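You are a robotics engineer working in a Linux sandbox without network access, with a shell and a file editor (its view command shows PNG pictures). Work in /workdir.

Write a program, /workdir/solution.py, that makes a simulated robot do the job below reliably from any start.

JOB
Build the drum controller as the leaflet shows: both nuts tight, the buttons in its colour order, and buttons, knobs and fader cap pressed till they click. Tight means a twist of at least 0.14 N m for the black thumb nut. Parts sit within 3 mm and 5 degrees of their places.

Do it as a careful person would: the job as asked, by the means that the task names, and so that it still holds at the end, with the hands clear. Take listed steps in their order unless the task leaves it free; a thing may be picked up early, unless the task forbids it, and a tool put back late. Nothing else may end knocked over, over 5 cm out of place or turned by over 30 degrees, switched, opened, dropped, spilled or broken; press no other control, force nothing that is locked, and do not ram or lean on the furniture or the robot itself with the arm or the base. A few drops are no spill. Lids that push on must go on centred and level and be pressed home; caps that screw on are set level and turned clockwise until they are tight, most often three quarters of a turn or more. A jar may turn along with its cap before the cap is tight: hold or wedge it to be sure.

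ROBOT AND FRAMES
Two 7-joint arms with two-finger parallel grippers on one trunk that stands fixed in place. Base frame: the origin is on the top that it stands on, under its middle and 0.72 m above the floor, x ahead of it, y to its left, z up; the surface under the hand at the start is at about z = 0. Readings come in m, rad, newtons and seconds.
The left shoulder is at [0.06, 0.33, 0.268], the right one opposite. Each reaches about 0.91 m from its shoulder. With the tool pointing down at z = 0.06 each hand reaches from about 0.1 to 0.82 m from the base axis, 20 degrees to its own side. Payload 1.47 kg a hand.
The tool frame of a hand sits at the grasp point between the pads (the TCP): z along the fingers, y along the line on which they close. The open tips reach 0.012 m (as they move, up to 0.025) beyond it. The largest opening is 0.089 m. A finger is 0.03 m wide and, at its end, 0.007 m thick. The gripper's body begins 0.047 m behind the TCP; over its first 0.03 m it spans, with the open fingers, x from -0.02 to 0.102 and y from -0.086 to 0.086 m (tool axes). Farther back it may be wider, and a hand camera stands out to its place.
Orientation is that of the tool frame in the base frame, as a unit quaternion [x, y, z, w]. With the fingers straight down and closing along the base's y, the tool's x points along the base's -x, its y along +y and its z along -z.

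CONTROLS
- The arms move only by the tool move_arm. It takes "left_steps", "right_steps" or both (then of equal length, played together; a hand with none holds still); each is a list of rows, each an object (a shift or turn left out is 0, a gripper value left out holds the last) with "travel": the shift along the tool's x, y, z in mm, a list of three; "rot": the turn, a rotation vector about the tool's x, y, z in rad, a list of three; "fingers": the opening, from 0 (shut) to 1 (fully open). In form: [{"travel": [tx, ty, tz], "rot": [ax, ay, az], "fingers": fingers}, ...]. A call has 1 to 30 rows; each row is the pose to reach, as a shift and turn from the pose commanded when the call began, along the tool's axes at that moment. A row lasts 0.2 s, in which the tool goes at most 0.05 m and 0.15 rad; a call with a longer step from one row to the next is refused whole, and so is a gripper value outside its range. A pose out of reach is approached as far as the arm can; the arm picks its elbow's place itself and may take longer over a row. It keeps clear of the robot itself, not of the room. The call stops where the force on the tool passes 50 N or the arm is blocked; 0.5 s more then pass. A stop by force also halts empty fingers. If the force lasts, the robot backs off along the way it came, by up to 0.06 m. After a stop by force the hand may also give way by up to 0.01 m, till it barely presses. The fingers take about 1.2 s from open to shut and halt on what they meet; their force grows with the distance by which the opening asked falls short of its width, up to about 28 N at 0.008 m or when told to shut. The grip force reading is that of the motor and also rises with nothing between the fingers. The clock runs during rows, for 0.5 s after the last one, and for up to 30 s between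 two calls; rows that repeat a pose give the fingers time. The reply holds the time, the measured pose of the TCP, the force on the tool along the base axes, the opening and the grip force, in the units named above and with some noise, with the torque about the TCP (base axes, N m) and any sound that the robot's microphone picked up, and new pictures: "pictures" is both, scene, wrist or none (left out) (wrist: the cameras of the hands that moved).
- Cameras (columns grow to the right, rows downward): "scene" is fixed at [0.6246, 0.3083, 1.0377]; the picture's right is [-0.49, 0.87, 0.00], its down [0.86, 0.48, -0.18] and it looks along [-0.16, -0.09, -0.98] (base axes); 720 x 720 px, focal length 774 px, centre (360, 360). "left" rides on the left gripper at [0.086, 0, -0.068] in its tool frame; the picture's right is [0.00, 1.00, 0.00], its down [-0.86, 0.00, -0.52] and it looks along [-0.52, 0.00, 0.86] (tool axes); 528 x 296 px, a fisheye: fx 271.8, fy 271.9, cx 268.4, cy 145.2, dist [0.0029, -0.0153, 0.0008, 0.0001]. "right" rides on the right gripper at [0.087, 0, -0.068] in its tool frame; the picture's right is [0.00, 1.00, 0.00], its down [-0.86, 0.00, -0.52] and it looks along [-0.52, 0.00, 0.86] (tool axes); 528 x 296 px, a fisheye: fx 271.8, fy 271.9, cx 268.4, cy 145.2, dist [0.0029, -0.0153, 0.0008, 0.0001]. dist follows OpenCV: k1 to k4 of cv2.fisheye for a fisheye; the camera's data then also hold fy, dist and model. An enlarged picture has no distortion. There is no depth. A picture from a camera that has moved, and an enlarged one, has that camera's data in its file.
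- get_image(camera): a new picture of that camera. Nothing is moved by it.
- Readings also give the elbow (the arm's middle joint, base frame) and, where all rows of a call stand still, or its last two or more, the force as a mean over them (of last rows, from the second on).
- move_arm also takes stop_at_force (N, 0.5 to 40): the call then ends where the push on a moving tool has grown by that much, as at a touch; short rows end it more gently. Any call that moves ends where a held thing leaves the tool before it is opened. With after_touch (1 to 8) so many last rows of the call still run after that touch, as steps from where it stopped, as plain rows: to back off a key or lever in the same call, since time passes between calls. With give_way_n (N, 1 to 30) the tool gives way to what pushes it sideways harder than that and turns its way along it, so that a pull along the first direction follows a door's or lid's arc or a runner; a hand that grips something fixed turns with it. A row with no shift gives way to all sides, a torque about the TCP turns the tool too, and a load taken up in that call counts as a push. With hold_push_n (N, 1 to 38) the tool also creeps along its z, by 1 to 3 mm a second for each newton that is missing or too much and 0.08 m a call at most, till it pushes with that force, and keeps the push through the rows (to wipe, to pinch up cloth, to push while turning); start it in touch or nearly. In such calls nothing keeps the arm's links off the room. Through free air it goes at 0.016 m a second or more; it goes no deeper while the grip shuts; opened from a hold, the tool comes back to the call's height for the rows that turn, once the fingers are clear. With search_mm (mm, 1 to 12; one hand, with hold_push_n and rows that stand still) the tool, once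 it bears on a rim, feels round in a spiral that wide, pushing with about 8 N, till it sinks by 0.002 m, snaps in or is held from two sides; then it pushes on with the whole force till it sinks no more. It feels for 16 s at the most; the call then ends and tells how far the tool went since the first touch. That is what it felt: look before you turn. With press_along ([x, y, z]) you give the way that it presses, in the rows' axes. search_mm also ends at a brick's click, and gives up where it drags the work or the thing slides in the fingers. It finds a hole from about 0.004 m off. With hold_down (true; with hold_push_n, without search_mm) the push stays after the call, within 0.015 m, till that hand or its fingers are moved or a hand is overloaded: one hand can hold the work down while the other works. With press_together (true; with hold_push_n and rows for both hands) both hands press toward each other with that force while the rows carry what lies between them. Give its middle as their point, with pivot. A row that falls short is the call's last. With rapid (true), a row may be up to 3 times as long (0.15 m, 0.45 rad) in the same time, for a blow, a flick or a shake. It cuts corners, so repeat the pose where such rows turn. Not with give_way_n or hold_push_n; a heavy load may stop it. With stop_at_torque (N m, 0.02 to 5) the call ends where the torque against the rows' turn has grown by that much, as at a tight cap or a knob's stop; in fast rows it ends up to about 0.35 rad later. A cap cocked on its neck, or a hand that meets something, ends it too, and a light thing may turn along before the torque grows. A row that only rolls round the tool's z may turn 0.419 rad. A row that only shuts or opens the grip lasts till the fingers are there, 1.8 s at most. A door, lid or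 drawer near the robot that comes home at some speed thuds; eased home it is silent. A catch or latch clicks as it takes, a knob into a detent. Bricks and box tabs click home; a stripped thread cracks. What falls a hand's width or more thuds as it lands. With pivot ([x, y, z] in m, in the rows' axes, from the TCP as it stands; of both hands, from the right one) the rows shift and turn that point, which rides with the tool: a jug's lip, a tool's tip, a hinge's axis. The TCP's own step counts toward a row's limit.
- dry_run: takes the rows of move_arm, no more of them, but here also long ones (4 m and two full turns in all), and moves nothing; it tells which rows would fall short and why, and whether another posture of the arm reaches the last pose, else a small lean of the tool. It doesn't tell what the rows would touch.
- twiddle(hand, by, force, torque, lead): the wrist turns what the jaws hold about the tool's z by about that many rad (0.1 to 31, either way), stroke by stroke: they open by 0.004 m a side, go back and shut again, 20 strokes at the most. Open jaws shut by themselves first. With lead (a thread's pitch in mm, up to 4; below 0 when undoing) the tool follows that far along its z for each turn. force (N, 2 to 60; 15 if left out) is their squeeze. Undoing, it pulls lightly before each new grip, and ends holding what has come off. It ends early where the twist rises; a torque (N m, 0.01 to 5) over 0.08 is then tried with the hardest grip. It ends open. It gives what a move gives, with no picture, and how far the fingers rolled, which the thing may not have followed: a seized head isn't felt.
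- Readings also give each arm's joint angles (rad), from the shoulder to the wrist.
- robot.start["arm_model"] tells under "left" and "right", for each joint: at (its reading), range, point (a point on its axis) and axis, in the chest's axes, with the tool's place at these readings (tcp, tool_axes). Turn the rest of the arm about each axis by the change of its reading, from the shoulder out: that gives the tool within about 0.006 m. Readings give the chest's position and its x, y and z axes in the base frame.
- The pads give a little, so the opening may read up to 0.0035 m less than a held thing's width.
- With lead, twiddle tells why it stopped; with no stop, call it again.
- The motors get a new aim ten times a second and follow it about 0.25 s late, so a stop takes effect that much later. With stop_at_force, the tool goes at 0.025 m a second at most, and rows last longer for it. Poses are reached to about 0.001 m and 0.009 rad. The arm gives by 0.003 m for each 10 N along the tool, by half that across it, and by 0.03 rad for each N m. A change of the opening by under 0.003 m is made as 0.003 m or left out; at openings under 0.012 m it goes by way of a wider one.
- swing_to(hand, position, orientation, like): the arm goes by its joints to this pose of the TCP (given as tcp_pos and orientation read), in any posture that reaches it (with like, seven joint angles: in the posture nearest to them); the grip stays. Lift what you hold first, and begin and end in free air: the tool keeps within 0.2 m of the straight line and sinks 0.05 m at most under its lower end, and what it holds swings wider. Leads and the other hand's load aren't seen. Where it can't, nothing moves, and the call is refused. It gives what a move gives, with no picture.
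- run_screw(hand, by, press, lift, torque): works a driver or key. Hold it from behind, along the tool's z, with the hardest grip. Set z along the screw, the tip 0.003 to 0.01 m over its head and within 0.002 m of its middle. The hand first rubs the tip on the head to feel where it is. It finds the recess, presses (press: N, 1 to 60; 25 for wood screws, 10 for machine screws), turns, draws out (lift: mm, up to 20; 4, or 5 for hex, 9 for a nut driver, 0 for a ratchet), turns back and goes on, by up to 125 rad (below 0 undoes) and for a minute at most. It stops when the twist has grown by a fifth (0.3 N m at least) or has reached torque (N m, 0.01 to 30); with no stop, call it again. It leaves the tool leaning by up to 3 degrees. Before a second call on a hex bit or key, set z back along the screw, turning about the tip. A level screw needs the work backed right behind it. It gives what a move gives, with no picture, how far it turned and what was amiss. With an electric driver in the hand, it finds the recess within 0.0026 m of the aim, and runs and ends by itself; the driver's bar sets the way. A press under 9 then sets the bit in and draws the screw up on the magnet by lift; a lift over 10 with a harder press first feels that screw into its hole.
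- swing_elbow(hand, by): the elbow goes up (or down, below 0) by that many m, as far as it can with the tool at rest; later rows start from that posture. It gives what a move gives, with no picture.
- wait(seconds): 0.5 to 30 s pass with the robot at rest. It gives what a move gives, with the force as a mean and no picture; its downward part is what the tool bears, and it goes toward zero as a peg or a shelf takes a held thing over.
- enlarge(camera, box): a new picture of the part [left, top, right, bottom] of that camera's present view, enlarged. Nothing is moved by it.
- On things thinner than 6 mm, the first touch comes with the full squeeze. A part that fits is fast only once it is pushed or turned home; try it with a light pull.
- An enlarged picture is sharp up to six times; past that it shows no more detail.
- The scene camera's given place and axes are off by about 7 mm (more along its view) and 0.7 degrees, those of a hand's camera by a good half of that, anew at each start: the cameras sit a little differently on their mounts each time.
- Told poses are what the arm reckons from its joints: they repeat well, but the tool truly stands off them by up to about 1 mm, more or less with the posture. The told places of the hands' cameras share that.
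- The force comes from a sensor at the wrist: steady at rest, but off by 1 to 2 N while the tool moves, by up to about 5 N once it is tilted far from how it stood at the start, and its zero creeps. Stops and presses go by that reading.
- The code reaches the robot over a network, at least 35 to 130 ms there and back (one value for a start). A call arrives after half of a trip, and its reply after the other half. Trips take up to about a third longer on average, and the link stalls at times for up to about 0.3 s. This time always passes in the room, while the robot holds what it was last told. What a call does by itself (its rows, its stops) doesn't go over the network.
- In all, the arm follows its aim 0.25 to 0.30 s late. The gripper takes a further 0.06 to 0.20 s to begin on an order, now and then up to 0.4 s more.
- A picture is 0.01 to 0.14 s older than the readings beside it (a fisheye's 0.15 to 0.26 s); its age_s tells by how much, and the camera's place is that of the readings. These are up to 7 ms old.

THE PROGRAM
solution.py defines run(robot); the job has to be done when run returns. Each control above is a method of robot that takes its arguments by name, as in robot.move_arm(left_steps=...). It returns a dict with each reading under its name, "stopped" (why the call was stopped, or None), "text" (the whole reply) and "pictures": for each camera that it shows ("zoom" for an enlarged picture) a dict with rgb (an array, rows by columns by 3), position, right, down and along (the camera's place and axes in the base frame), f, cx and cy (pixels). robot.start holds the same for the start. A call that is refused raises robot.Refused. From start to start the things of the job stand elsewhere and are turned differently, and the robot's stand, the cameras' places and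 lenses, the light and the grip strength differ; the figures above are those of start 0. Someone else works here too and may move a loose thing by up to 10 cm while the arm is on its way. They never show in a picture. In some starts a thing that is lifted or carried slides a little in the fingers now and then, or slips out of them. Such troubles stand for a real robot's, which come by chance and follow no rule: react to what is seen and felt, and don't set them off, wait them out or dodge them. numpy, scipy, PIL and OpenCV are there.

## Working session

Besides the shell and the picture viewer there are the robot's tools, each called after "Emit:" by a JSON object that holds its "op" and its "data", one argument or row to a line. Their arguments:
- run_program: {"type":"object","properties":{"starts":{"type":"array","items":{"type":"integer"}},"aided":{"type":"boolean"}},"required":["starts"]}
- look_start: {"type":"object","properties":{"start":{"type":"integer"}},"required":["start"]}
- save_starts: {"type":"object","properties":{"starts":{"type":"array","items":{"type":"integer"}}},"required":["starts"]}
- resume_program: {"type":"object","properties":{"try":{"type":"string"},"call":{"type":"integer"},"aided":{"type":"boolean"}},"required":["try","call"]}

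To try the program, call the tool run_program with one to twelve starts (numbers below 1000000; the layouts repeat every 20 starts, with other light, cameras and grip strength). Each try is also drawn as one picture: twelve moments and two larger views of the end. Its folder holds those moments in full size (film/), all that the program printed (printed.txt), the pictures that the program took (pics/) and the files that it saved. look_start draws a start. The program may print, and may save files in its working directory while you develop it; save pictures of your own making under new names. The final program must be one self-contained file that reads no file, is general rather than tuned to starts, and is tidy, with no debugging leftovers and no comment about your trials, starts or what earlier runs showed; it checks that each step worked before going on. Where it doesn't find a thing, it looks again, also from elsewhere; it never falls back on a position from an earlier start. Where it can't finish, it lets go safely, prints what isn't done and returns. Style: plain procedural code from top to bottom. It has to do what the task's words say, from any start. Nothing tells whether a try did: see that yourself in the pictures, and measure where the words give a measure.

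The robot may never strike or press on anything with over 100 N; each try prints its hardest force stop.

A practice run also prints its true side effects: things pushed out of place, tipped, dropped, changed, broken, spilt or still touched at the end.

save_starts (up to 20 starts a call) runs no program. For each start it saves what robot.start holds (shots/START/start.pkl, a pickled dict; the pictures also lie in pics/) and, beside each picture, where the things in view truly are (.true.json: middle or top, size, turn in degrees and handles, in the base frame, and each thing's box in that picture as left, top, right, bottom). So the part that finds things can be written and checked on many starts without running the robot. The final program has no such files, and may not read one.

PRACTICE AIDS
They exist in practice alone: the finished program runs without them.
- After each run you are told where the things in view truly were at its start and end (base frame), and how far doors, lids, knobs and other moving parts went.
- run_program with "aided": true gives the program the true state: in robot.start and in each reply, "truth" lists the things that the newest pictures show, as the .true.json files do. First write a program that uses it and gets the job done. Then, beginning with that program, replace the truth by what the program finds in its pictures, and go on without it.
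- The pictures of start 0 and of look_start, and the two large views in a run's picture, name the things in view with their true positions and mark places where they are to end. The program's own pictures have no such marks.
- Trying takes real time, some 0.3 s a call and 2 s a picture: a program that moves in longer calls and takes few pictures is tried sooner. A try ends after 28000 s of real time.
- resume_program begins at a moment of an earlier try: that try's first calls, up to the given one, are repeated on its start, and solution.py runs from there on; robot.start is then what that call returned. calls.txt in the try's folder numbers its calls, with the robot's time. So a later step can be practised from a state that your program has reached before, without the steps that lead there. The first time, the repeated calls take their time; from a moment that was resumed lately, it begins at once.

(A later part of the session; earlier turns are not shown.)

View /workdir/pics/g2.png

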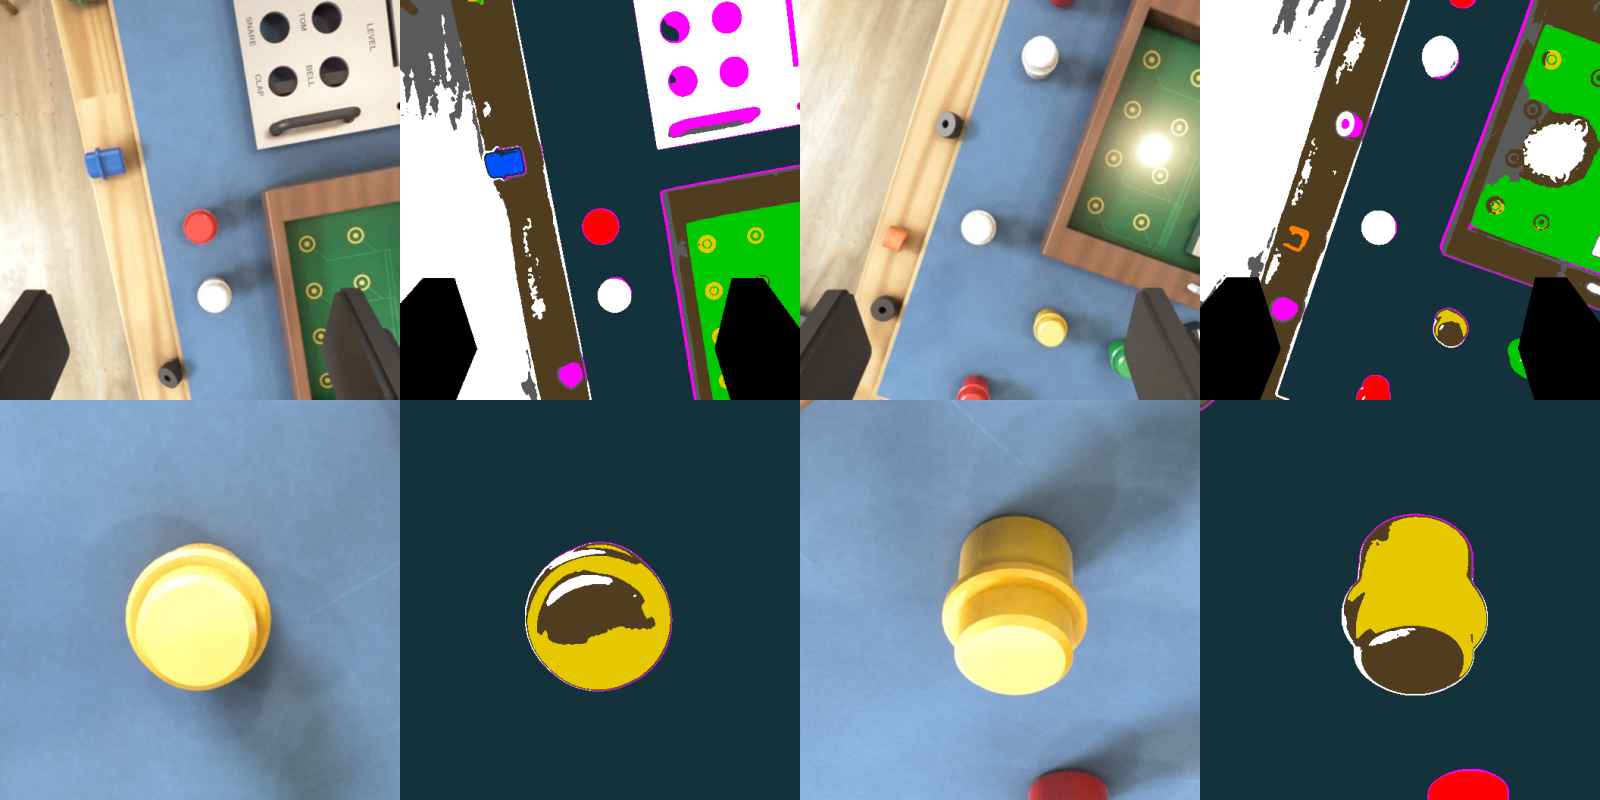

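```bash
cd /workdir && wc -l src/* && cat build.sh && python3 lint.py
```

```text
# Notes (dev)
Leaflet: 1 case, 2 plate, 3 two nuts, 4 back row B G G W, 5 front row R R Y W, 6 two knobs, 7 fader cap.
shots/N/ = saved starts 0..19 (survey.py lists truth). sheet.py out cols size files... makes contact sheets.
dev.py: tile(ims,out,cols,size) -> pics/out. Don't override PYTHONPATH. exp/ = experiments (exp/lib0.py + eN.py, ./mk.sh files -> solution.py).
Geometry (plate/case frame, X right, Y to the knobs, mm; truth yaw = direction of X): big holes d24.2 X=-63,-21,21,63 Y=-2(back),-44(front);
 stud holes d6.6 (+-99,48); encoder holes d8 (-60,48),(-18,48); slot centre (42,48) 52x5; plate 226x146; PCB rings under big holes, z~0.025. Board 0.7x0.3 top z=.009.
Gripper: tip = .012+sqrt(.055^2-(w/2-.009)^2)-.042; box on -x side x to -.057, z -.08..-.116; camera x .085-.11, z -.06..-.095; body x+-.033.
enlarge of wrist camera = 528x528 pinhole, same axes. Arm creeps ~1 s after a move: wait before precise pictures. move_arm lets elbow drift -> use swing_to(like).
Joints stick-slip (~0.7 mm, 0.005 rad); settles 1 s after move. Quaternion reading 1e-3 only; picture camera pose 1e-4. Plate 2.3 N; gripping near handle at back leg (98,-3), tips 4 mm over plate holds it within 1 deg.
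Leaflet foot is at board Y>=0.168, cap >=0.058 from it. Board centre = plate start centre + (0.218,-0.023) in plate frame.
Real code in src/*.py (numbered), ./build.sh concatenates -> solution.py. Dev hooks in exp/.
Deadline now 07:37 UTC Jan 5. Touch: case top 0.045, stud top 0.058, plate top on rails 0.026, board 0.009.
Stud d6 x13 (tip d4), shaft d6 x15 (tip d4), lever 8x3 x13 at X=42. Plate 3 thick; stud hole d6.8; handle legs (+-99; 4,-56) d8 foot d11, top 27.5; rails X=+-62, 10 wide.
Button body d24 z0-18, flange d29 18-20.5, cap d23 to 30.5 (top d20). Nut boss d13.5x4 + disc d22x10, hole d6.4. Knob d20x17 (top d17.4).
   75 src/10_head.py
   65 src/20_geometry.py
  165 src/30_arm.py
   52 src/35_world.py
  156 src/40_motion.py
  203 src/50_camera.py
   39 src/55_colour.py
  248 src/60_assembly.py
  408 src/70_parts.py
  200 src/75_grasp.py
  171 src/80_stock.py
  166 src/82_handling.py
  211 src/85_steps.py
  100 src/90_run.py
 2259 total
#!/bin/bash
# with extras: a watchdog ends the try after LIMIT minutes of real time (default 20)
cd /workdir; cat src/*.py "$@" > solution.py
if [ $# -gt 0 ]; then cat >> solution.py <<F

_guarded=run
def run(robot):
    import threading, os, sys
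    def bark(): print('WATCHDOG'); sys.stdout.flush(); os._exit(3)
    t=threading.Timer(${LIMIT:-20}*60,bark); t.daemon=True; t.start()
    try: _guarded(robot)
    finally: t.cancel()
F
fi
python3 -m py_compile solution.py
unused: set()
command undefined {'refusal'}
persist undefined {'trouble'}
lines 2259 long 0
```

```bash
cd /workdir && cat src/55_colour* src/70_parts*
```

```text
# ---------------------------------------------------------------- colours

# Shades as (red over green, blue over green, brightness), in logarithms against the blue board.
PALETTE = {
    "board": [(0, 0, 0), (0.07, -0.06, -0.5), (0.1, -0.08, -0.75), (0.05, -0.02, -0.9)],
    "wood": [(0.44, -0.53, 0.3), (0.47, -0.58, -0.2), (0.5, -0.6, -0.7), (0.33, -0.48, 0.5)],
    "floor": [(0.36, -0.4, 0)],
    "white": [(0.24, -0.27, 0.7), (0.3, -0.35, 0.4)],
    "black": [(0.28, -0.24, -0.5), (0.2, -0.14, -1.2), (0.42, -0.33, -1.3)],
    "blue": [(-0.2, 0.2, 0), (-0.25, 0.23, -0.6)],
    "green": [(-0.4, -0.7, -0.4), (-0.05, -0.5, 0.2)],
    "red": [(1.25, -0.4, -0.4), (0.9, -0.3, 0.1)],
    "orange": [(0.68, -0.7, 0.25), (0.87, -0.95, -0.4)],
    "yellow": [(0.28, -0.9, 0.4), (0.47, -1.25, -0.1)],
}


def shades(job, view, blur=1.0):
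    """A picture as shades, in which light and shadow count for less than colour."""
    logs = np.log((cv2.GaussianBlur(view.rgb, (0, 0), blur) + 6) / (job.board_rgb + 6))
    return (logs @ [[1, 0, 0.1], [-1, -1, 0.1], [0, 1, 0.1]]).astype(np.float32)


def likeness(job, view):
    """For each colour, by how much each pixel is nearer to it than to any other."""
    image = shades(job, view)
    gaps = [np.min([length(image - np.float32([red, blue, 0.3 * light]))
                    for red, blue, light in group], 0) for group in PALETTE.values()]
    first, second = np.sort(gaps, 0)[:2]
    return {colour: np.where(gap == first, second, first) - gap - view.hidden
            for colour, gap in zip(PALETTE, gaps)}


def board_colour(views, board):
    grid = grid_on(board, np.subtract(BOARD_HALF, 0.02), 5 * MM)
    rgb = np.nan_to_num(np.vstack([sample(view.rgb, project(view, grid)) for view in views]))
    return np.median(rgb[(rgb[..., 2] > 1.05 * rgb[..., 0]) & (rgb[..., 2] > rgb[..., 1])], 0)


# ---------------------------------------------------------------- the small parts

def turned_piece(*rings):
    """The corners of a convex piece from its rings (radius, height) in millimetres."""
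    return np.vstack([at_height(radius * circle(32), z) for radius, z in rings]) * MM


def bevelled_block(half, bevel):
    """The corners of a block that stands on the origin, from its half sizes in millimetres."""
    signs = np.array([(x, y, z) for x in (-1, 1) for y in (-1, 1) for z in (-1, 1)])
    corners = np.vstack([signs * (half - bevel * (1 - axis)) for axis in np.eye(3)])
    return (corners + UP * half[2]) * MM


def all_round(pose, count=24, share=1.0):
    """The pose turned about the vertical in even steps, through that share of a full turn."""
    return [turn(z=yaw * share) @ pose for yaw in angles(count)]


def shape_of(name, pieces, **details):
    """A kind of part, made of convex pieces. Its details are
    lies: the turns in which it can lie;
    top: points on the rim of its top face and the directions in which the rim runs there;
    twins: the quarter turns about its y axis after which its outline is nearly the same;
    marks: points on its faces, the normals there, and whether they are dark (-1) or bright (1);
    waist: the heights between which it is widest;
    grip: the height of the fingertips and the opening when it is held from above;
    mouth, rest, seat: the height of its foot over the plate as it starts to go in, when it sits
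    there loosely, and when it is home."""
    corners = np.vstack(pieces)
    height = corners[:, 2].max()
    return SimpleNamespace(name=name, pieces=pieces, corners=corners, height=height,
                           middle=UP * height / 2, **details)


ON_END = [np.eye(4), turn(x=np.pi)]
BUTTON = shape_of(
    "button",
    [turned_piece((10.2, 0), (12, 1.8), (12, 18)),
     turned_piece((14.5, 18), (14.5, 20.1)),
     turned_piece((11.5, 20.1), (11.5, 29.1), (10.1, 30.6))],
    lies=ON_END + all_round(turn(y=81.5 * DEG)),
    top=(0.01 * circle(40), circle(40)),
    twins=(0,),
    marks=[],
    waist=(0.018, 0.0201), grip=(0.0213, 0.023), mouth=0.0, rest=-0.017, seat=-0.018)
NUT = shape_of(
    "thumb nut",
    [turned_piece((6.85, 0), (6.85, 4)),
     turned_piece((10.8, 4), (11.05, 4.8), (11.05, 13.1), (10.4, 13.95))],
    lies=ON_END + all_round(turn(y=90 * DEG)) + all_round(turn(y=42 * DEG), 8),
    top=(0.0104 * circle(40), circle(40)),
    twins=(0, 2),
    marks=[((*spot, z), side * UP, -1) for spot in 2.2 * MM * circle(6)
           for z, side in ((0, -1), (0.014, 1))],
    waist=(0.0048, 0.0131), grip=(0.004, 0.022), mouth=0.01, rest=0.006, seat=0.0)
KNOB = shape_of(
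    "knob",
    [turned_piece((9.7, 0), (10.2, 1), (10.2, 15.4), (8.8, 17.1))],
    lies=ON_END + all_round(turn(y=90 * DEG), 12, 0.5),
    top=(0.0087 * circle(40), circle(40)),
    twins=(0, 2),
    marks=[((0, 0, 0), -UP, -1), ((0, 0, 0.017), UP, 0)],
    waist=(0.001, 0.0154), grip=(0.004, 0.02), mouth=0.012, rest=0.003, seat=0.002)
CAP = shape_of(
    "fader cap",
    [bevelled_block((6.95, 10.9, 7.5), 0.4)],
    lies=[lie for side in (turn(), turn(y=90 * DEG), turn(x=90 * DEG))
          for lie in all_round(side, 14, 0.5)],
    top=rectangle_edge((0.0068, 0.0108), 1.5 * MM),
    twins=(0, 1, 2, 3),
    marks=[((0, 0, 0), -UP, -1), ((0, 0, 0.015), UP, 1),
           ((0.007, 0, 0.0075), (1, 0, 0), 0), ((-0.007, 0, 0.0075), (-1, 0, 0), 0)],
    waist=(0.0005, 0.0145), grip=(0.003, 0.022), mouth=0.01, rest=0.003, seat=0.0016)
SHAPES = {"black": (NUT, CAP), "orange": (KNOB,),
          **{colour: (BUTTON,) for colour in ("red", "yellow", "white", "blue", "green")}}


def part_of(colour, shape, pose, score=1.0, exact=False):
    """A part as it was seen. The score tells how well it matched the pictures, and exact whether
    its pose is known well enough to take it."""
    return SimpleNamespace(colour=colour, shape=shape, pose=pose, score=score, exact=exact,
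                           moved=False)


def middle_of(part):
    return placed(part.pose, part.shape.middle)


def tilt_of(pose):
    return np.arccos(np.clip(pose[2, 2], -1, 1))


def piece_solid(part, piece):
    low, high = piece.min(0), piece.max(0)
    if part.shape is CAP:
        return box(part.pose, low, high)
    return cylinder(part.pose, high[0], low[2], high[2])


def part_solids(parts, without=None):
    return [piece_solid(part, piece) for part in parts if part is not without
            for piece in part.shape.pieces]


def hull_of(view, corners):
    """The sides of a convex piece's outline: their starts and ends, and in the picture their
    lengths and inward normals."""
    pixels = project(view, corners)
    starts = cv2.convexHull(pixels.astype(np.float32), returnPoints=False)[:, 0]
    ends = np.roll(starts, -1)
    sides = pixels[ends] - pixels[starts]
    return corners[starts], corners[ends], length(sides), unit(sides)[:, ::-1] * [-1, 1]


def silhouette(shape, view, pose, count=120):
    """Points on the outline of a part in a view, and their inward normals in the picture."""
    hulls = [hull_of(view, placed(pose, piece)) for piece in shape.pieces]
    starts, ends, spans, normals = (np.concatenate(column) for column in zip(*hulls))
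    way = (np.arange(count) + 0.5) / count * spans.sum()
    side = np.searchsorted(np.cumsum(spans), way)
    remaining = (np.cumsum(spans)[side] - way) / spans[side]
    points = ends[side] + (starts - ends)[side] * remaining[:, None]
    pixels, bare = project(view, points), np.ones(count, bool)
    for corners, _, _, inward in hulls:
        bare &= (pixels @ inward.T - np.sum(project(view, corners) * inward, 1)).min(1) < 0.05
    return points[bare], normals[side][bare]


# ---------------------------------------------------------------- recognising the small parts

def patch(view, point, step=0.5 * MM, size=160):
    """The part of a view around a point, at a fixed scale."""
    scale = 1 / (step * pixels_per_metre(view, point))
    corner = project(view, point) - size / 2 / scale
    pixels = corner + np.indices((size, size)).T / scale
    return SimpleNamespace(pose=view.pose, focal=view.focal * scale,
                           centre=(view.centre - corner) * scale,
                           rgb=sample(cv2.GaussianBlur(view.rgb, (0, 0), 0.4 / scale), pixels, 0),
                           hidden=sample(view.hidden.astype(np.float32), pixels, 1) > 0)


def over_holes(job, points):
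    """Which of these points lie over or in a button hole of the laid face plate."""
    if not job.laid:
        return np.zeros(np.shape(points)[:-1], bool)
    local = placed(inverse(job.plate), points)[..., None, :2]
    return length(local - BUTTON_HOLES).min(-1) < 0.0125


def plate_masks(job, view):
    """The pixels of a view that show the laid face plate, and those that show its large holes."""
    if not job.laid:
        return False, False
    points = on_plane(view, np.indices(view.hidden.shape).T, job.plate[2, 3])
    on_plate = np.all(np.abs(placed(inverse(job.plate), points)[..., :2]) < PLATE_HALF, -1)
    return on_plate, over_holes(job, points)


def edge_maps(job, view, colour):
    """For 16 directions, how much each pixel looks like an edge that leads into this colour.
    White differs too little from the face plate, so there the edge alone counts."""
    image = shades(job, view, 0.6)
    mask = cv2.GaussianBlur(np.clip(0.5 + 4 * likeness(job, view)[colour], 0, 1), (0, 0), 0.8)
    (image_y, image_x), (mask_y, mask_x) = np.gradient(image, axis=(0, 1)), np.gradient(mask)
    on_plate, holes = plate_masks(job, view)
    hidden = ndimage.binary_dilation(view.hidden | holes & (colour == "black"), iterations=2)
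    edge_share = np.where(on_plate & (colour == "white"), 0.5 + 0.5 * (mask > 0.3), 0.5)
    maps = []
    for x, y in circle(16):
        edge = length(x * image_x + y * image_y) - length(y * image_x - x * image_y)
        entry = x * mask_x + y * mask_y - np.abs(y * mask_x - x * mask_y)
        both = (edge_share * np.clip(edge / 0.04, 0, 1)
                + (1 - edge_share) * np.clip(entry / 0.2, 0, 1))
        maps.append(cv2.GaussianBlur(np.where(hidden, 0.3, both), (0, 0), 0.8))
    return np.array(maps)


def match_outline(sights, shape, pose, shifts=np.zeros((1, 3))):
    """How well a part's outline lies on edge maps, from 0 to 1, for each shift of its pose."""
    scores = []
    for view, maps in sights:
        points, normals = silhouette(shape, view, pose, 80)
        moves = project(view, points.mean(0) + shifts) - project(view, points.mean(0))
        pixels = np.round(project(view, points) + moves[:, None])
        pixels = np.clip(pixels, 0, len(maps[0]) - 1).astype(int)
        directions = np.round(np.arctan2(normals[:, 1], normals[:, 0]) * 8 / np.pi).astype(int)
        scores.append(maps[directions, pixels[..., 1], pixels[..., 0]].mean(1))
    return np.mean(scores, 0)


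def outside_by(pose, half, point):
    """How far a point lies outside a rectangle, below zero inside it."""
    return np.inf if pose is None else (np.abs(placed(inverse(pose), point)[:2]) - half).max()


def floors_near(job, point):
    """The heights down to which a part near this point may reach: on the pins and the fitted
    parts, on the plate or in one of its holes, on the board or on the table."""
    off_plate = outside_by(job.plate, PLATE_HALF, point)
    off_board = outside_by(job.board, BOARD_HALF, point)
    heights = []
    if off_plate < 0.02:
        heights.append(job.plate[2, 3])
    if off_plate < 0:
        heights += [job.plate[2, 3] + step for step in (0.006, 0.012)]
    if over_holes(job, point):
        heights += [PLATE_TOP - depth for depth in (0.005, 0.01, 0.017)]
    if off_plate > -0.015 and off_board < 0.02:
        heights.append(BOARD_TOP)
    if off_plate > -0.015 and off_board > -0.015:
        heights.append(0.0)
    return heights


def beds_near(job, point):
    """The floors near a point, each with a turn for what lies there: none, or the lean against
    the board's edge."""
    beds = [(floor, np.eye(4)) for floor in floors_near(job, point)]
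    local = placed(inverse(job.board), point)
    for axis in (0, 1):
        if -0.004 < abs(local[axis]) - BOARD_HALF[axis] < 0.018:
            outward = np.sign(local[axis]) * job.board[:3, axis]
            beds.append((0.0, turn(*28 * DEG * np.cross(UP, outward))))
    return beds


def resting_poses(job, sights, colour, point):
    """The ways in which a part of this colour may lie near a point, the best match first."""
    shifts = grid_on(np.eye(4), (0.012, 0.012), MM).reshape(-1, 3)
    first = sights[0][0]
    found = []
    for floor, lean in beds_near(job, point):
        for shape in SHAPES[colour]:
            for lie in shape.lies:
                pose = lean @ lie @ shift(*-shape.middle)
                height = floor - placed(pose, shape.corners)[:, 2].min()
                pose = shift(*on_plane(first, project(first, point), height)) @ pose
                scores = match_outline(sights, shape, pose, shifts)
                pose = shift(*shifts[scores.argmax()]) @ pose
                found.append(part_of(colour, shape, pose, scores.max()))
    return sorted(found, key=lambda part: -part.score)


def edge_sights(job, views, colour, point):
    patches = [patch(view, point) for view in views]
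    return [(view, edge_maps(job, view, colour)) for view in patches]


def part_outline(shape, with_top, view, middle):
    """The outline of a part whose middle is at a pose, with the rim of its top if that shows."""
    lines = [silhouette(shape, view, middle @ shift(*-shape.middle))]
    if with_top and unit(view.pose[:3, 3] - middle[:3, 3]) @ middle[:3, 2] > 0.3:
        lines.append(flat_outline(shape.top, view, middle @ shift(*shape.middle)))
    return [np.vstack(column) for column in zip(*lines)]


def fit_part(sights, shape, pose, leeway, reaches, with_top=True):
    outline = partial(part_outline, shape, with_top)
    middle, _ = fit_outline(pose @ shift(*shape.middle), sights, outline, reaches, leeway)
    return middle @ shift(*-shape.middle)


def shade_sights(job, views):
    return [(view, 400 * shades(job, view)) for view in views]


def open_ground(job, view):
    """The pixels of a view in which a loose part could show."""
    pixels = np.indices((66, 66)).T * 8 + 3.5
    spots = np.stack([on_plane(view, pixels, z) for z in (0.012, 0.024, 0.036, 0.048, 0.1, 0.15)])
    ground = on_plane(view, pixels, 0)
    room = np.minimum.reduce([clearance(large_solids(job), spots).min(0) - 3 * MM,
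                              placed(inverse(job.board), ground)[..., 1] - TABLE_EDGE,
                              ground[..., 0] - 0.04])
    return cv2.resize(room, view.hidden.shape) > 0


def blobs(view, mask):
    """Where the patches of a mask lie that have the size of a part."""
    scale = pixels_per_metre(view, on_plane(view, np.array(mask.shape) / 2, 0.02))
    disc = cv2.getStructuringElement(cv2.MORPH_ELLIPSE, (2 * round(1.5 * MM * scale) + 1,) * 2)
    mask = cv2.morphologyEx(mask.astype(np.uint8), cv2.MORPH_CLOSE, disc)
    mask = cv2.morphologyEx(mask, cv2.MORPH_OPEN, disc)
    _, _, boxes, middles = cv2.connectedComponentsWithStats(mask)
    return [on_plane(view, middle, 0.018) for middle, area in zip(middles[1:], boxes[1:, 4])
            if 0.009 < np.sqrt(area) / scale < 0.06]


def likeliest_part(job, view, colour, point):
    return resting_poses(job, edge_sights(job, [view], colour, point), colour, point)[0]


def spot_parts(job, view):
    """The loose parts that show in a view, roughly placed."""
    alike, ground = likeness(job, view), open_ground(job, view)
    found = []
    for colour in SHAPES:
        points = []
        for least in (0, 0.1, -0.1):
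            points += [point for point in blobs(view, (alike[colour] > least) & ground)
                       if all(length(point - other) > 7 * MM for other in points)]
        found += [likeliest_part(job, view, colour, point) for point in points]
    return [part for part in found if part.score > 0.25]


def spot_on_plate(job, view, colour):
    """The likeliest places of a part that has fallen on the face plate."""
    grid = grid_on(job.plate @ shift(z=0.012), np.subtract(PLATE_HALF, 0.01), 0.02)
    view = without_solids(view, part_solids(job.fitted) + handle_solids(job.plate))
    return distinct([likeliest_part(job, view, colour, point) for point in np.vstack(grid)])[:3]


def seen_at(job, view, colour, place):
    """The part of this colour that shows at a place of the plate, or None. It is known by its
    outline, a white button by the white that fills its hole."""
    shape = place.shape
    poses = [job.plate @ shift(*place.spot, foot)
             for foot in np.arange(shape.seat, shape.rest + MM / 2, MM)]
    sights = edge_sights(job, [view], colour, placed(poses[0], UP * shape.height))
    shifts = grid_on(np.eye(4), (MM, MM), MM / 2).reshape(-1, 3)
    scores = [match_outline(sights, shape, pose, shifts).max() for pose in poses]
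    part = part_of(colour, shape, poses[np.argmax(scores)], max(scores), exact=True)
    if colour == "white":
        top = project(view, placed(part.pose, at_height([0.7 * shape.top[0]], shape.height)))
        part.score = np.mean(sample(likeness(job, view)[colour], top, 0) > 0)
    return part if part.score > 0.55 else None


def distinct(parts):
    """Of several sightings in one place, the best."""
    kept = []
    for part in sorted(parts, key=lambda part: -part.score - part.exact):
        if all(length((middle_of(part) - middle_of(other))[:2]) > 0.017 for other in kept):
            kept.append(part)
    return kept


def mark_contrast(view, pose, middle, normal):
    """Whether a point on a face is darker (-1) or brighter (1) than the face around it."""
    across = np.eye(3)[np.argsort(np.abs(normal))[:2]]
    spots = placed(pose, middle + np.stack([0.4 * circle(8), 5.7 * circle(8)]) * MM @ across)
    inner, outer = np.median(sample(view.rgb, project(view, spots), 0).mean(2), 1)
    return np.clip(2 * np.log((inner + 6) / (outer + 6)), -1, 1)


def mark_misfit(views, shape, pose):
    """How badly the middles of a part's faces agree with its holes and lines, from 0 to 1."""
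    misfits, weights = [0.25], [0.05]
    for view in views:
        for middle, normal, expected in shape.marks:
            facing = unit(view.pose[:3, 3] - placed(pose, middle)) @ pose[:3, :3] @ normal
            if facing > 0.2:
                misfits.append(min((mark_contrast(view, pose, middle, normal) - expected) ** 2, 1))
                weights.append(facing)
    return np.average(misfits, weights=weights)


def look_alikes(shape, pose):
    """The poses in which a part has nearly the same outline."""
    waist = shift(z=np.mean(shape.waist))
    return [pose @ waist @ turn(y=k * np.pi / 2) @ inverse(waist) for k in shape.twins]


def gap_below(job, shape, pose):
    """How far a part would hover over what bears it, below zero where it would sink in."""
    corners = placed(pose, shape.corners)
    return clearance(supports(job), corners[~over_holes(job, corners)]).min(initial=np.inf)


def stood_upright(job, pose):
    floor = min(floors_near(job, pose[:3, 3]), key=lambda height: abs(height - pose[2, 3]))
    return level_pose(*pose[:2, 3], floor, yaw_of(pose))


def varied_guesses(guesses, shape):
    """The best few guesses of one shape that differ in how they are turned."""
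    chosen = []
    for guess in guesses:
        if guess.shape is shape and guess.score > 0.5 * guesses[0].score and all(
                np.trace(guess.pose[:3, :3].T @ other.pose[:3, :3]) < 2.5 for other in chosen):
            chosen.append(guess)
    return chosen[:5]


def identify(job, views, sighting):
    """The score, shape and exact pose of a roughly sighted part, from close views."""
    colour, point = sighting.colour, middle_of(sighting)
    sights = edge_sights(job, views, colour, point)
    guesses = resting_poses(job, sights, colour, point)
    coarse, fine = shade_sights(job, [view for view, _ in sights]), shade_sights(job, views)
    found = []
    for shape in SHAPES[colour]:
        for guess in varied_guesses(guesses, shape):
            rough = fit_part(coarse, shape, guess.pose, LOOSE, (3, 3, 2, 2, 1.5, 1.5, 1), False)
            for pose in look_alikes(shape, rough):
                pose = fit_part(fine, shape, pose, LOOSE, (1, 0.7), with_top=False)
                pose = fit_part(fine, shape, pose, LOOSE, (0.7, 0.5, 0.5))
                hover = np.clip(abs(gap_below(job, shape, pose)) / MM - 1, 0, 4)
                score = match_outline(sights, shape, pose)[0]
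                found.append((score - 0.2 * mark_misfit(views, shape, pose) - 0.03 * hover,
                              shape, pose))
    score, shape, pose = max(found, key=lambda entry: entry[0])
    if tilt_of(pose) < 8 * DEG:
        pose = fit_part(fine, shape, stood_upright(job, pose), LEVEL, (1, 0.7, 0.5))
    return score, shape, pose
```

```bash
cd /workdir && cat src/80_stock* src/82_handling*
```

```text
# ---------------------------------------------------------------- taking stock

def locate_board(job):
    """Finds the board in the fixed camera's picture, with the arm elsewhere if need be."""
    for bearing in (None, 45 * DEG, -20 * DEG):
        if bearing is not None:
            aside = level_pose(*job.arm.point[0, :2], 0.42, bearing) @ shift(x=0.3)
            travel(job, aside @ hand_down(0))
        job.board = find_board([scene_view(job)])
        if job.board is not None:
            job.leaflet = leaflet_solid(job.board @ shift(0, 0.16, -BOARD_TOP), -0.45, 0.35)
            return
    raise Trouble("the work board was not found")


def survey(job, stations, distance=0.3):
    """Yields views from high over these places on the board, and the points looked at."""
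    for point in placed(job.board, at_height(stations, 0)):
        try:
            look_down_at(job, point, distance)
        except Trouble:
            continue
        yield hand_view(job, point, 0.53 * distance), point


def locate_case(job):
    """Finds the case by its contact rings and calibrates the camera on them."""
    for view, point in survey(job, MIDDLE_STATIONS, 0.33):
        case = find_case(view, point)[0]
        if case is not None:
            job.case = case
            calibrate_camera(job)
            return
    raise Trouble("the case was not found")


def locate_plate(job, expected):
    """Finds the face plate near where it is expected, or wherever else it has come to lie."""
    stations = [placed(inverse(job.board), expected[:3, 3])[:2], *MIDDLE_STATIONS]
    for view, point in survey(job, stations, 0.32):
        fits = [fit_loose_plate(view, search_plate(view, (*point[:2], z), angles(240)))
                for z in (0.014, 0.026, 0.046, 0.062)]
        plate, share = max(fits, key=lambda fit: fit[1])
        if share > 0.6:
            job.plate = plate
            return
    raise Trouble("the face plate was not found")


def move_work(job, plate):
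    """Notes that the laid plate, and with it the case and what is fitted, stands at this pose."""
    for part in job.fitted:
        part.pose = plate @ inverse(job.plate) @ part.pose
    job.plate, job.case = plate, plate @ shift(z=-PLATE_THICK)


def refit_work(job, view, guess):
    """Corrects the pose of the laid plate from a view. Tells whether it showed near the guess."""
    before = job.plate
    move_work(job, level_pose(*guess[:2, 3], PLATE_TOP, yaw_of(guess)))
    held = [] if job.held is None else [part_of(job.held.colour, job.held.shape, held_pose(job))]
    view = without_solids(view, part_solids(job.fitted + held) + pin_solids(job.case))
    plate, share = fit_plate(view, job.plate, NEAR_LEVEL, (3, 2, 2, 1, 0.7))
    move_work(job, plate if share > 0.55 else before)
    return share > 0.55


def look_at_work(job):
    """Finds the case with its plate again, also if it has been moved. Gives the view of it."""
    stations = [placed(inverse(job.board), job.plate[:3, 3])[:2], *MIDDLE_STATIONS]
    yaws = yaw_of(job.plate) + np.radians(np.arange(-87, 88, 1.5))
    for view, point in survey(job, stations):
        if (refit_work(job, view, job.plate)
                or refit_work(job, view, search_plate(view, (*point[:2], PLATE_TOP), yaws))):
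            return view
    raise Trouble("the face plate was not seen on the case")


def look_closely(job, part, earlier):
    """A close view of a part: the first from above, further ones from well apart."""
    point = middle_of(part)
    tools = looking_poses(job, point, 0.17, angles(18), np.radians([40, 25, 10, -5, -20, -35]))
    sides = unit(carried(tools, job.mount[None, :3, 3])[:, 0] - point)
    lines = point + sides[:, None] * np.linspace(0.015, 0.1, 12)[:, None]
    penalties = 6 * shortfall(clearance(obstacles(job, part), lines).min(1), 0.012)
    if earlier:
        before = unit(np.array([view.pose[:3, 3] for view in earlier]) - point)
        apart = np.arccos(np.clip(sides @ before.T, -1, 1)).min(1)
        penalties += 8 * shortfall(apart, 50 * DEG) - sides[:, 2]
        if len(earlier) > 1:
            penalties -= 3 * np.abs(sides @ part.pose[:3, 2])
    else:
        penalties -= 4 * sides[:, 2]
    go_to_best(job, tools, penalties)
    return without_solids(hand_view(job, point, 0.04), part_solids(job.fitted))


def inspect(job, part):
    """Learns from close by what a part is and how it lies, or strikes it off the list."""
    views = []
    try:
        while len(views) < (2 if tilt_of(part.pose) < DEG else 3):
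            views.append(look_closely(job, part, views))
            if len(views) > 1:
                part.score, part.shape, part.pose = identify(job, views, part)
    except Trouble:
        part.score = 0
    part.exact = part.score > 0.42
    job.parts = distinct([other for other in job.parts if other is not part or part.exact])


def missing_colours(job):
    """The colours of which parts are not accounted for."""
    needed = Counter((place.colour, place.shape.name) for place in PLACES)
    known = Counter((part.colour, part.shape.name) for part in job.parts + job.fitted if part.exact)
    return sorted({colour for colour, _ in needed - known})


def follow_up(job, sightings):
    """Inspects sightings, the clear ones first, while parts of their colour are missing."""
    job.parts = distinct(job.parts + sightings)
    along_board = sorted(job.parts, key=lambda part: middle_of(part) @ job.board[:3, 0])
    for part in sorted(along_board, key=lambda part: -min(part.score, 0.5)):
        if not part.exact and part.colour in missing_colours(job):
            inspect(job, part)
    job.parts = [part for part in job.parts if part.exact]


def take_stock(job, views):
    """Lists the loose parts. Those that are known and still there need no close look."""
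    sightings = [part for view in views for part in spot_parts(job, view)]
    for part in job.parts:
        part.exact &= any(length(middle_of(sighting) - middle_of(part)) < 4 * MM
                          for sighting in sightings if sighting.colour == part.colour)
    follow_up(job, sightings)


def search_parts(job):
    """Seeks missing parts: where they were last seen, at the free places of the face plate, on
    the board, all over the plate and around the board."""
    set_fingers(job, FULL_OPENING)
    follow_up(job, [])
    work = look_at_work(job)
    for colour in missing_colours(job):
        sitting = [seen_at(job, work, colour, place) for place in PLACES[len(job.fitted):]
                   if SHAPES[place.colour] == SHAPES[colour]]
        job.parts = distinct(job.parts + [part for part in sitting if part is not None])
    if missing_colours(job):
        take_stock(job, [view for view, _ in survey(job, STATIONS)])
    for colour in missing_colours(job):
        follow_up(job, spot_on_plate(job, work, colour))
    if missing_colours(job):
        follow_up(job, [part for view, _ in survey(job, OUTER_STATIONS)
                        for part in spot_parts(job, view)])


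def look_around(job):
    """Finds the board, the case, the leaflet, the face plate and the loose parts."""
    park_right_arm(job)
    locate_board(job)
    locate_case(job)
    views = [view for view, _ in survey(job, STATIONS)]
    if len(views) < 4:
        raise Trouble("too little of the work board is in reach")
    fit_board(job, views)
    job.board_rgb = board_colour(views, job.board)
    job.leaflet = find_leaflet(job, views) or job.leaflet
    locate_plate(job, job.board @ shift(*PLATE_ON_RAILS))
    take_stock(job, views)


# ---------------------------------------------------------------- taking and moving parts

def shut_on(job, width):
    set_fingers(job, 0)
    if abs(opening(job) - width) > 3.5 * MM:
        raise Trouble("the fingers did not shut on the thing")
    job.grip_width = opening(job)


def check_grip(job):
    if abs(opening(job) - job.grip_width) > 3 * MM:
        raise Trouble("the thing slipped in the fingers")


def lifted(tool, height):
    """The tool moved as nearly upward as lets its jaws pass by what stands between them."""
    return shift(*height * unit(UP - tool[:3, 1] * tool[2, 1])) @ tool


def held_pose(job):
    return tool_pose(job) @ job.in_tool


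def look_in_hand(job, leeway, reaches):
    """Measures how the held part sits between the fingers."""
    part, before = job.held, job.in_tool
    view = hand_view(job, placed(held_pose(job), part.shape.middle), 0.035)
    view.pose = job.mount @ job.correction
    job.in_tool = fit_part(shade_sights(job, [view]), part.shape, before, leeway, reaches)
    part.pose = held_pose(job)
    change = inverse(before) @ job.in_tool
    if length(change[:3, 3]) > 5 * MM or tilt_of(change) > 6 * DEG:
        raise Trouble(f"the {part.shape.name} slid in the fingers")


def take_hold(job, part, grasp):
    """Shuts the fingers on a part with a planned grasp, after a last look from just above it."""
    above = lifted(grasp.tool, 0.035)
    set_fingers(job, grasp.width + SPARE_OPENING)
    travel(job, above, posture_near(job, grasp.joints, above))
    job.tare = rest(job)
    view = hand_view(job, middle_of(part), 0.04)
    leeway = LEVEL * [1, 1, 0, 0, 0, part.shape is CAP and tilt_of(part.pose) < DEG]
    pose = fit_part(shade_sights(job, [view]), part.shape, part.pose, leeway, (2, 1.5, 1, 0.7))
    sights = edge_sights(job, [view], part.colour, middle_of(part))
    moved = length(pose[:3, 3] - part.pose[:3, 3])
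    part.exact = False
    if moved > 4 * MM or match_outline(sights, part.shape, pose)[0] < 0.33:
        raise Trouble(f"the {part.shape.name} is no longer where it was")
    tool = pose @ inverse(part.pose) @ grasp.tool
    part.pose = pose
    if feel_toward(job, tool, 5 * MM, 5):
        raise Trouble(f"the fingers met something beside the {part.shape.name}")
    shut_on(job, grasp.width)
    off_middle = (inverse(tool_pose(job)) @ tool)[1, 3]
    job.held, job.in_tool = part, shift(y=-off_middle) @ inverse(tool_pose(job)) @ pose
    job.parts = [other for other in job.parts if other is not part]


def is_fast(job):
    """Whether the held part sits at a place of the plate and withstands a light pull."""
    foot = placed(inverse(job.plate), held_pose(job)[:3, 3])
    off_place = min(length(foot[:2] - place.spot) for place in PLACES)
    if off_place > 6 * MM or foot[2] > job.held.shape.mouth + 2 * MM:
        return False
    start = job.aim
    glide(job, lifted(start, 3 * MM), MM)
    fast = job.tare - rest(job, 0.5) > 1.5
    glide(job, start, MM, touch=12)
    return fast


def lift(job):
    glide(job, lifted(job.aim, 0.035), 8 * MM)
    check_grip(job)


def carry(job, goal, joints):
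    """Carries the held part to a tool pose, in a posture near the given one."""
    load = placed(job.in_tool, job.held.shape.corners[::3])
    travel(job, goal, posture_near(job, joints, goal), load)
    job.tare = rest(job)
    check_grip(job)


def let_go(job, height=0.04):
    """Opens the fingers a little and draws them up and away."""
    job.held = job.plate_grip = None
    set_fingers(job, opening(job) + SPARE_OPENING)
    glide(job, lifted(job.aim, height), 8 * MM)


def set_down(job, place):
    """Lowers the held part to a planned tool pose, lets go, and looks how it then lies."""
    part = job.held
    carry(job, shift(z=0.03) @ place.tool, place.joints)
    if not feel_toward(job, shift(z=6 * MM) @ place.tool, 5 * MM, 4):
        glide(job, place.tool, MM, touch=3)
    part.pose, part.moved = held_pose(job), True
    job.parts.append(part)
    let_go(job)
    inspect(job, part)


def put_aside(job):
    """Sets the held part down on a free place."""
    part = job.held
    part.pose = held_pose(job)
    righting = turn_onto(part.pose[:3, 2], UP) if tilt_of(part.pose) < 25 * DEG else np.eye(4)
    move = SimpleNamespace(tool=tool_pose(job), width=opening(job), righting=righting)
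    for move.drop in (0, 3 * MM, 6 * MM):
        place = plan_setting_down(job, part, move)
        if place is not None:
            set_down(job, place)
            return
    raise Trouble(f"there is no place to set the {part.shape.name} down")


def stand_in_reach(job, wanted):
    """Moves a part that can't be taken from above to a free place, upright if that can be.
    Where no grasp reaches it, a neighbour is moved out of the way."""
    for part in sorted(job.parts, key=lambda part: length(middle_of(part) - middle_of(wanted)))[:3]:
        plans = [(move, plan_setting_down(job, part, move)) for move in plan_moves(job, part)[:6]]
        plans = [(move, place) for move, place in plans if place is not None]
        if plans:
            move, place = min(plans, key=lambda plan: plan[0].cost + plan[1].cost)
            take_hold(job, part, move)
            lift(job)
            set_down(job, place)
            return
    raise Trouble(f"no grasp reaches the {wanted.shape.name}")


def parts_for(job, place):
    return [part for part in job.parts
            if part.exact and part.colour == place.colour and part.shape is place.shape]


def choose_part(job, place):
    """The nearest loose part that belongs at a place. Searches first if there is none, or if
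    another part has newly gone missing."""
    if not parts_for(job, place) or not set(missing_colours(job)) <= set(job.sought_in_vain):
        search_parts(job)
        job.sought_in_vain = missing_colours(job)
    if not parts_for(job, place):
        raise Trouble(f"no {place.colour} {place.shape.name} was found")
    return min(parts_for(job, place), key=lambda part: distance_to_spot(job, part, place.spot))


def distance_to_spot(job, part, spot):
    return length(placed(inverse(job.plate), part.pose[:3, 3])[:2] - spot)


def fetch(job, place):
    """Ends with the fingers shut from above on an upright part for this place."""
    for _ in range(6):
        part = choose_part(job, place)
        grasp = plan_grasp(job, part)
        if grasp is not None:
            take_hold(job, part, grasp)
            look_in_hand(job, JUST_TAKEN, (2, 1.5, 1, 0.7))
            return
        stand_in_reach(job, part)
    raise Trouble(f"the {place.shape.name} would not stand upright")
```

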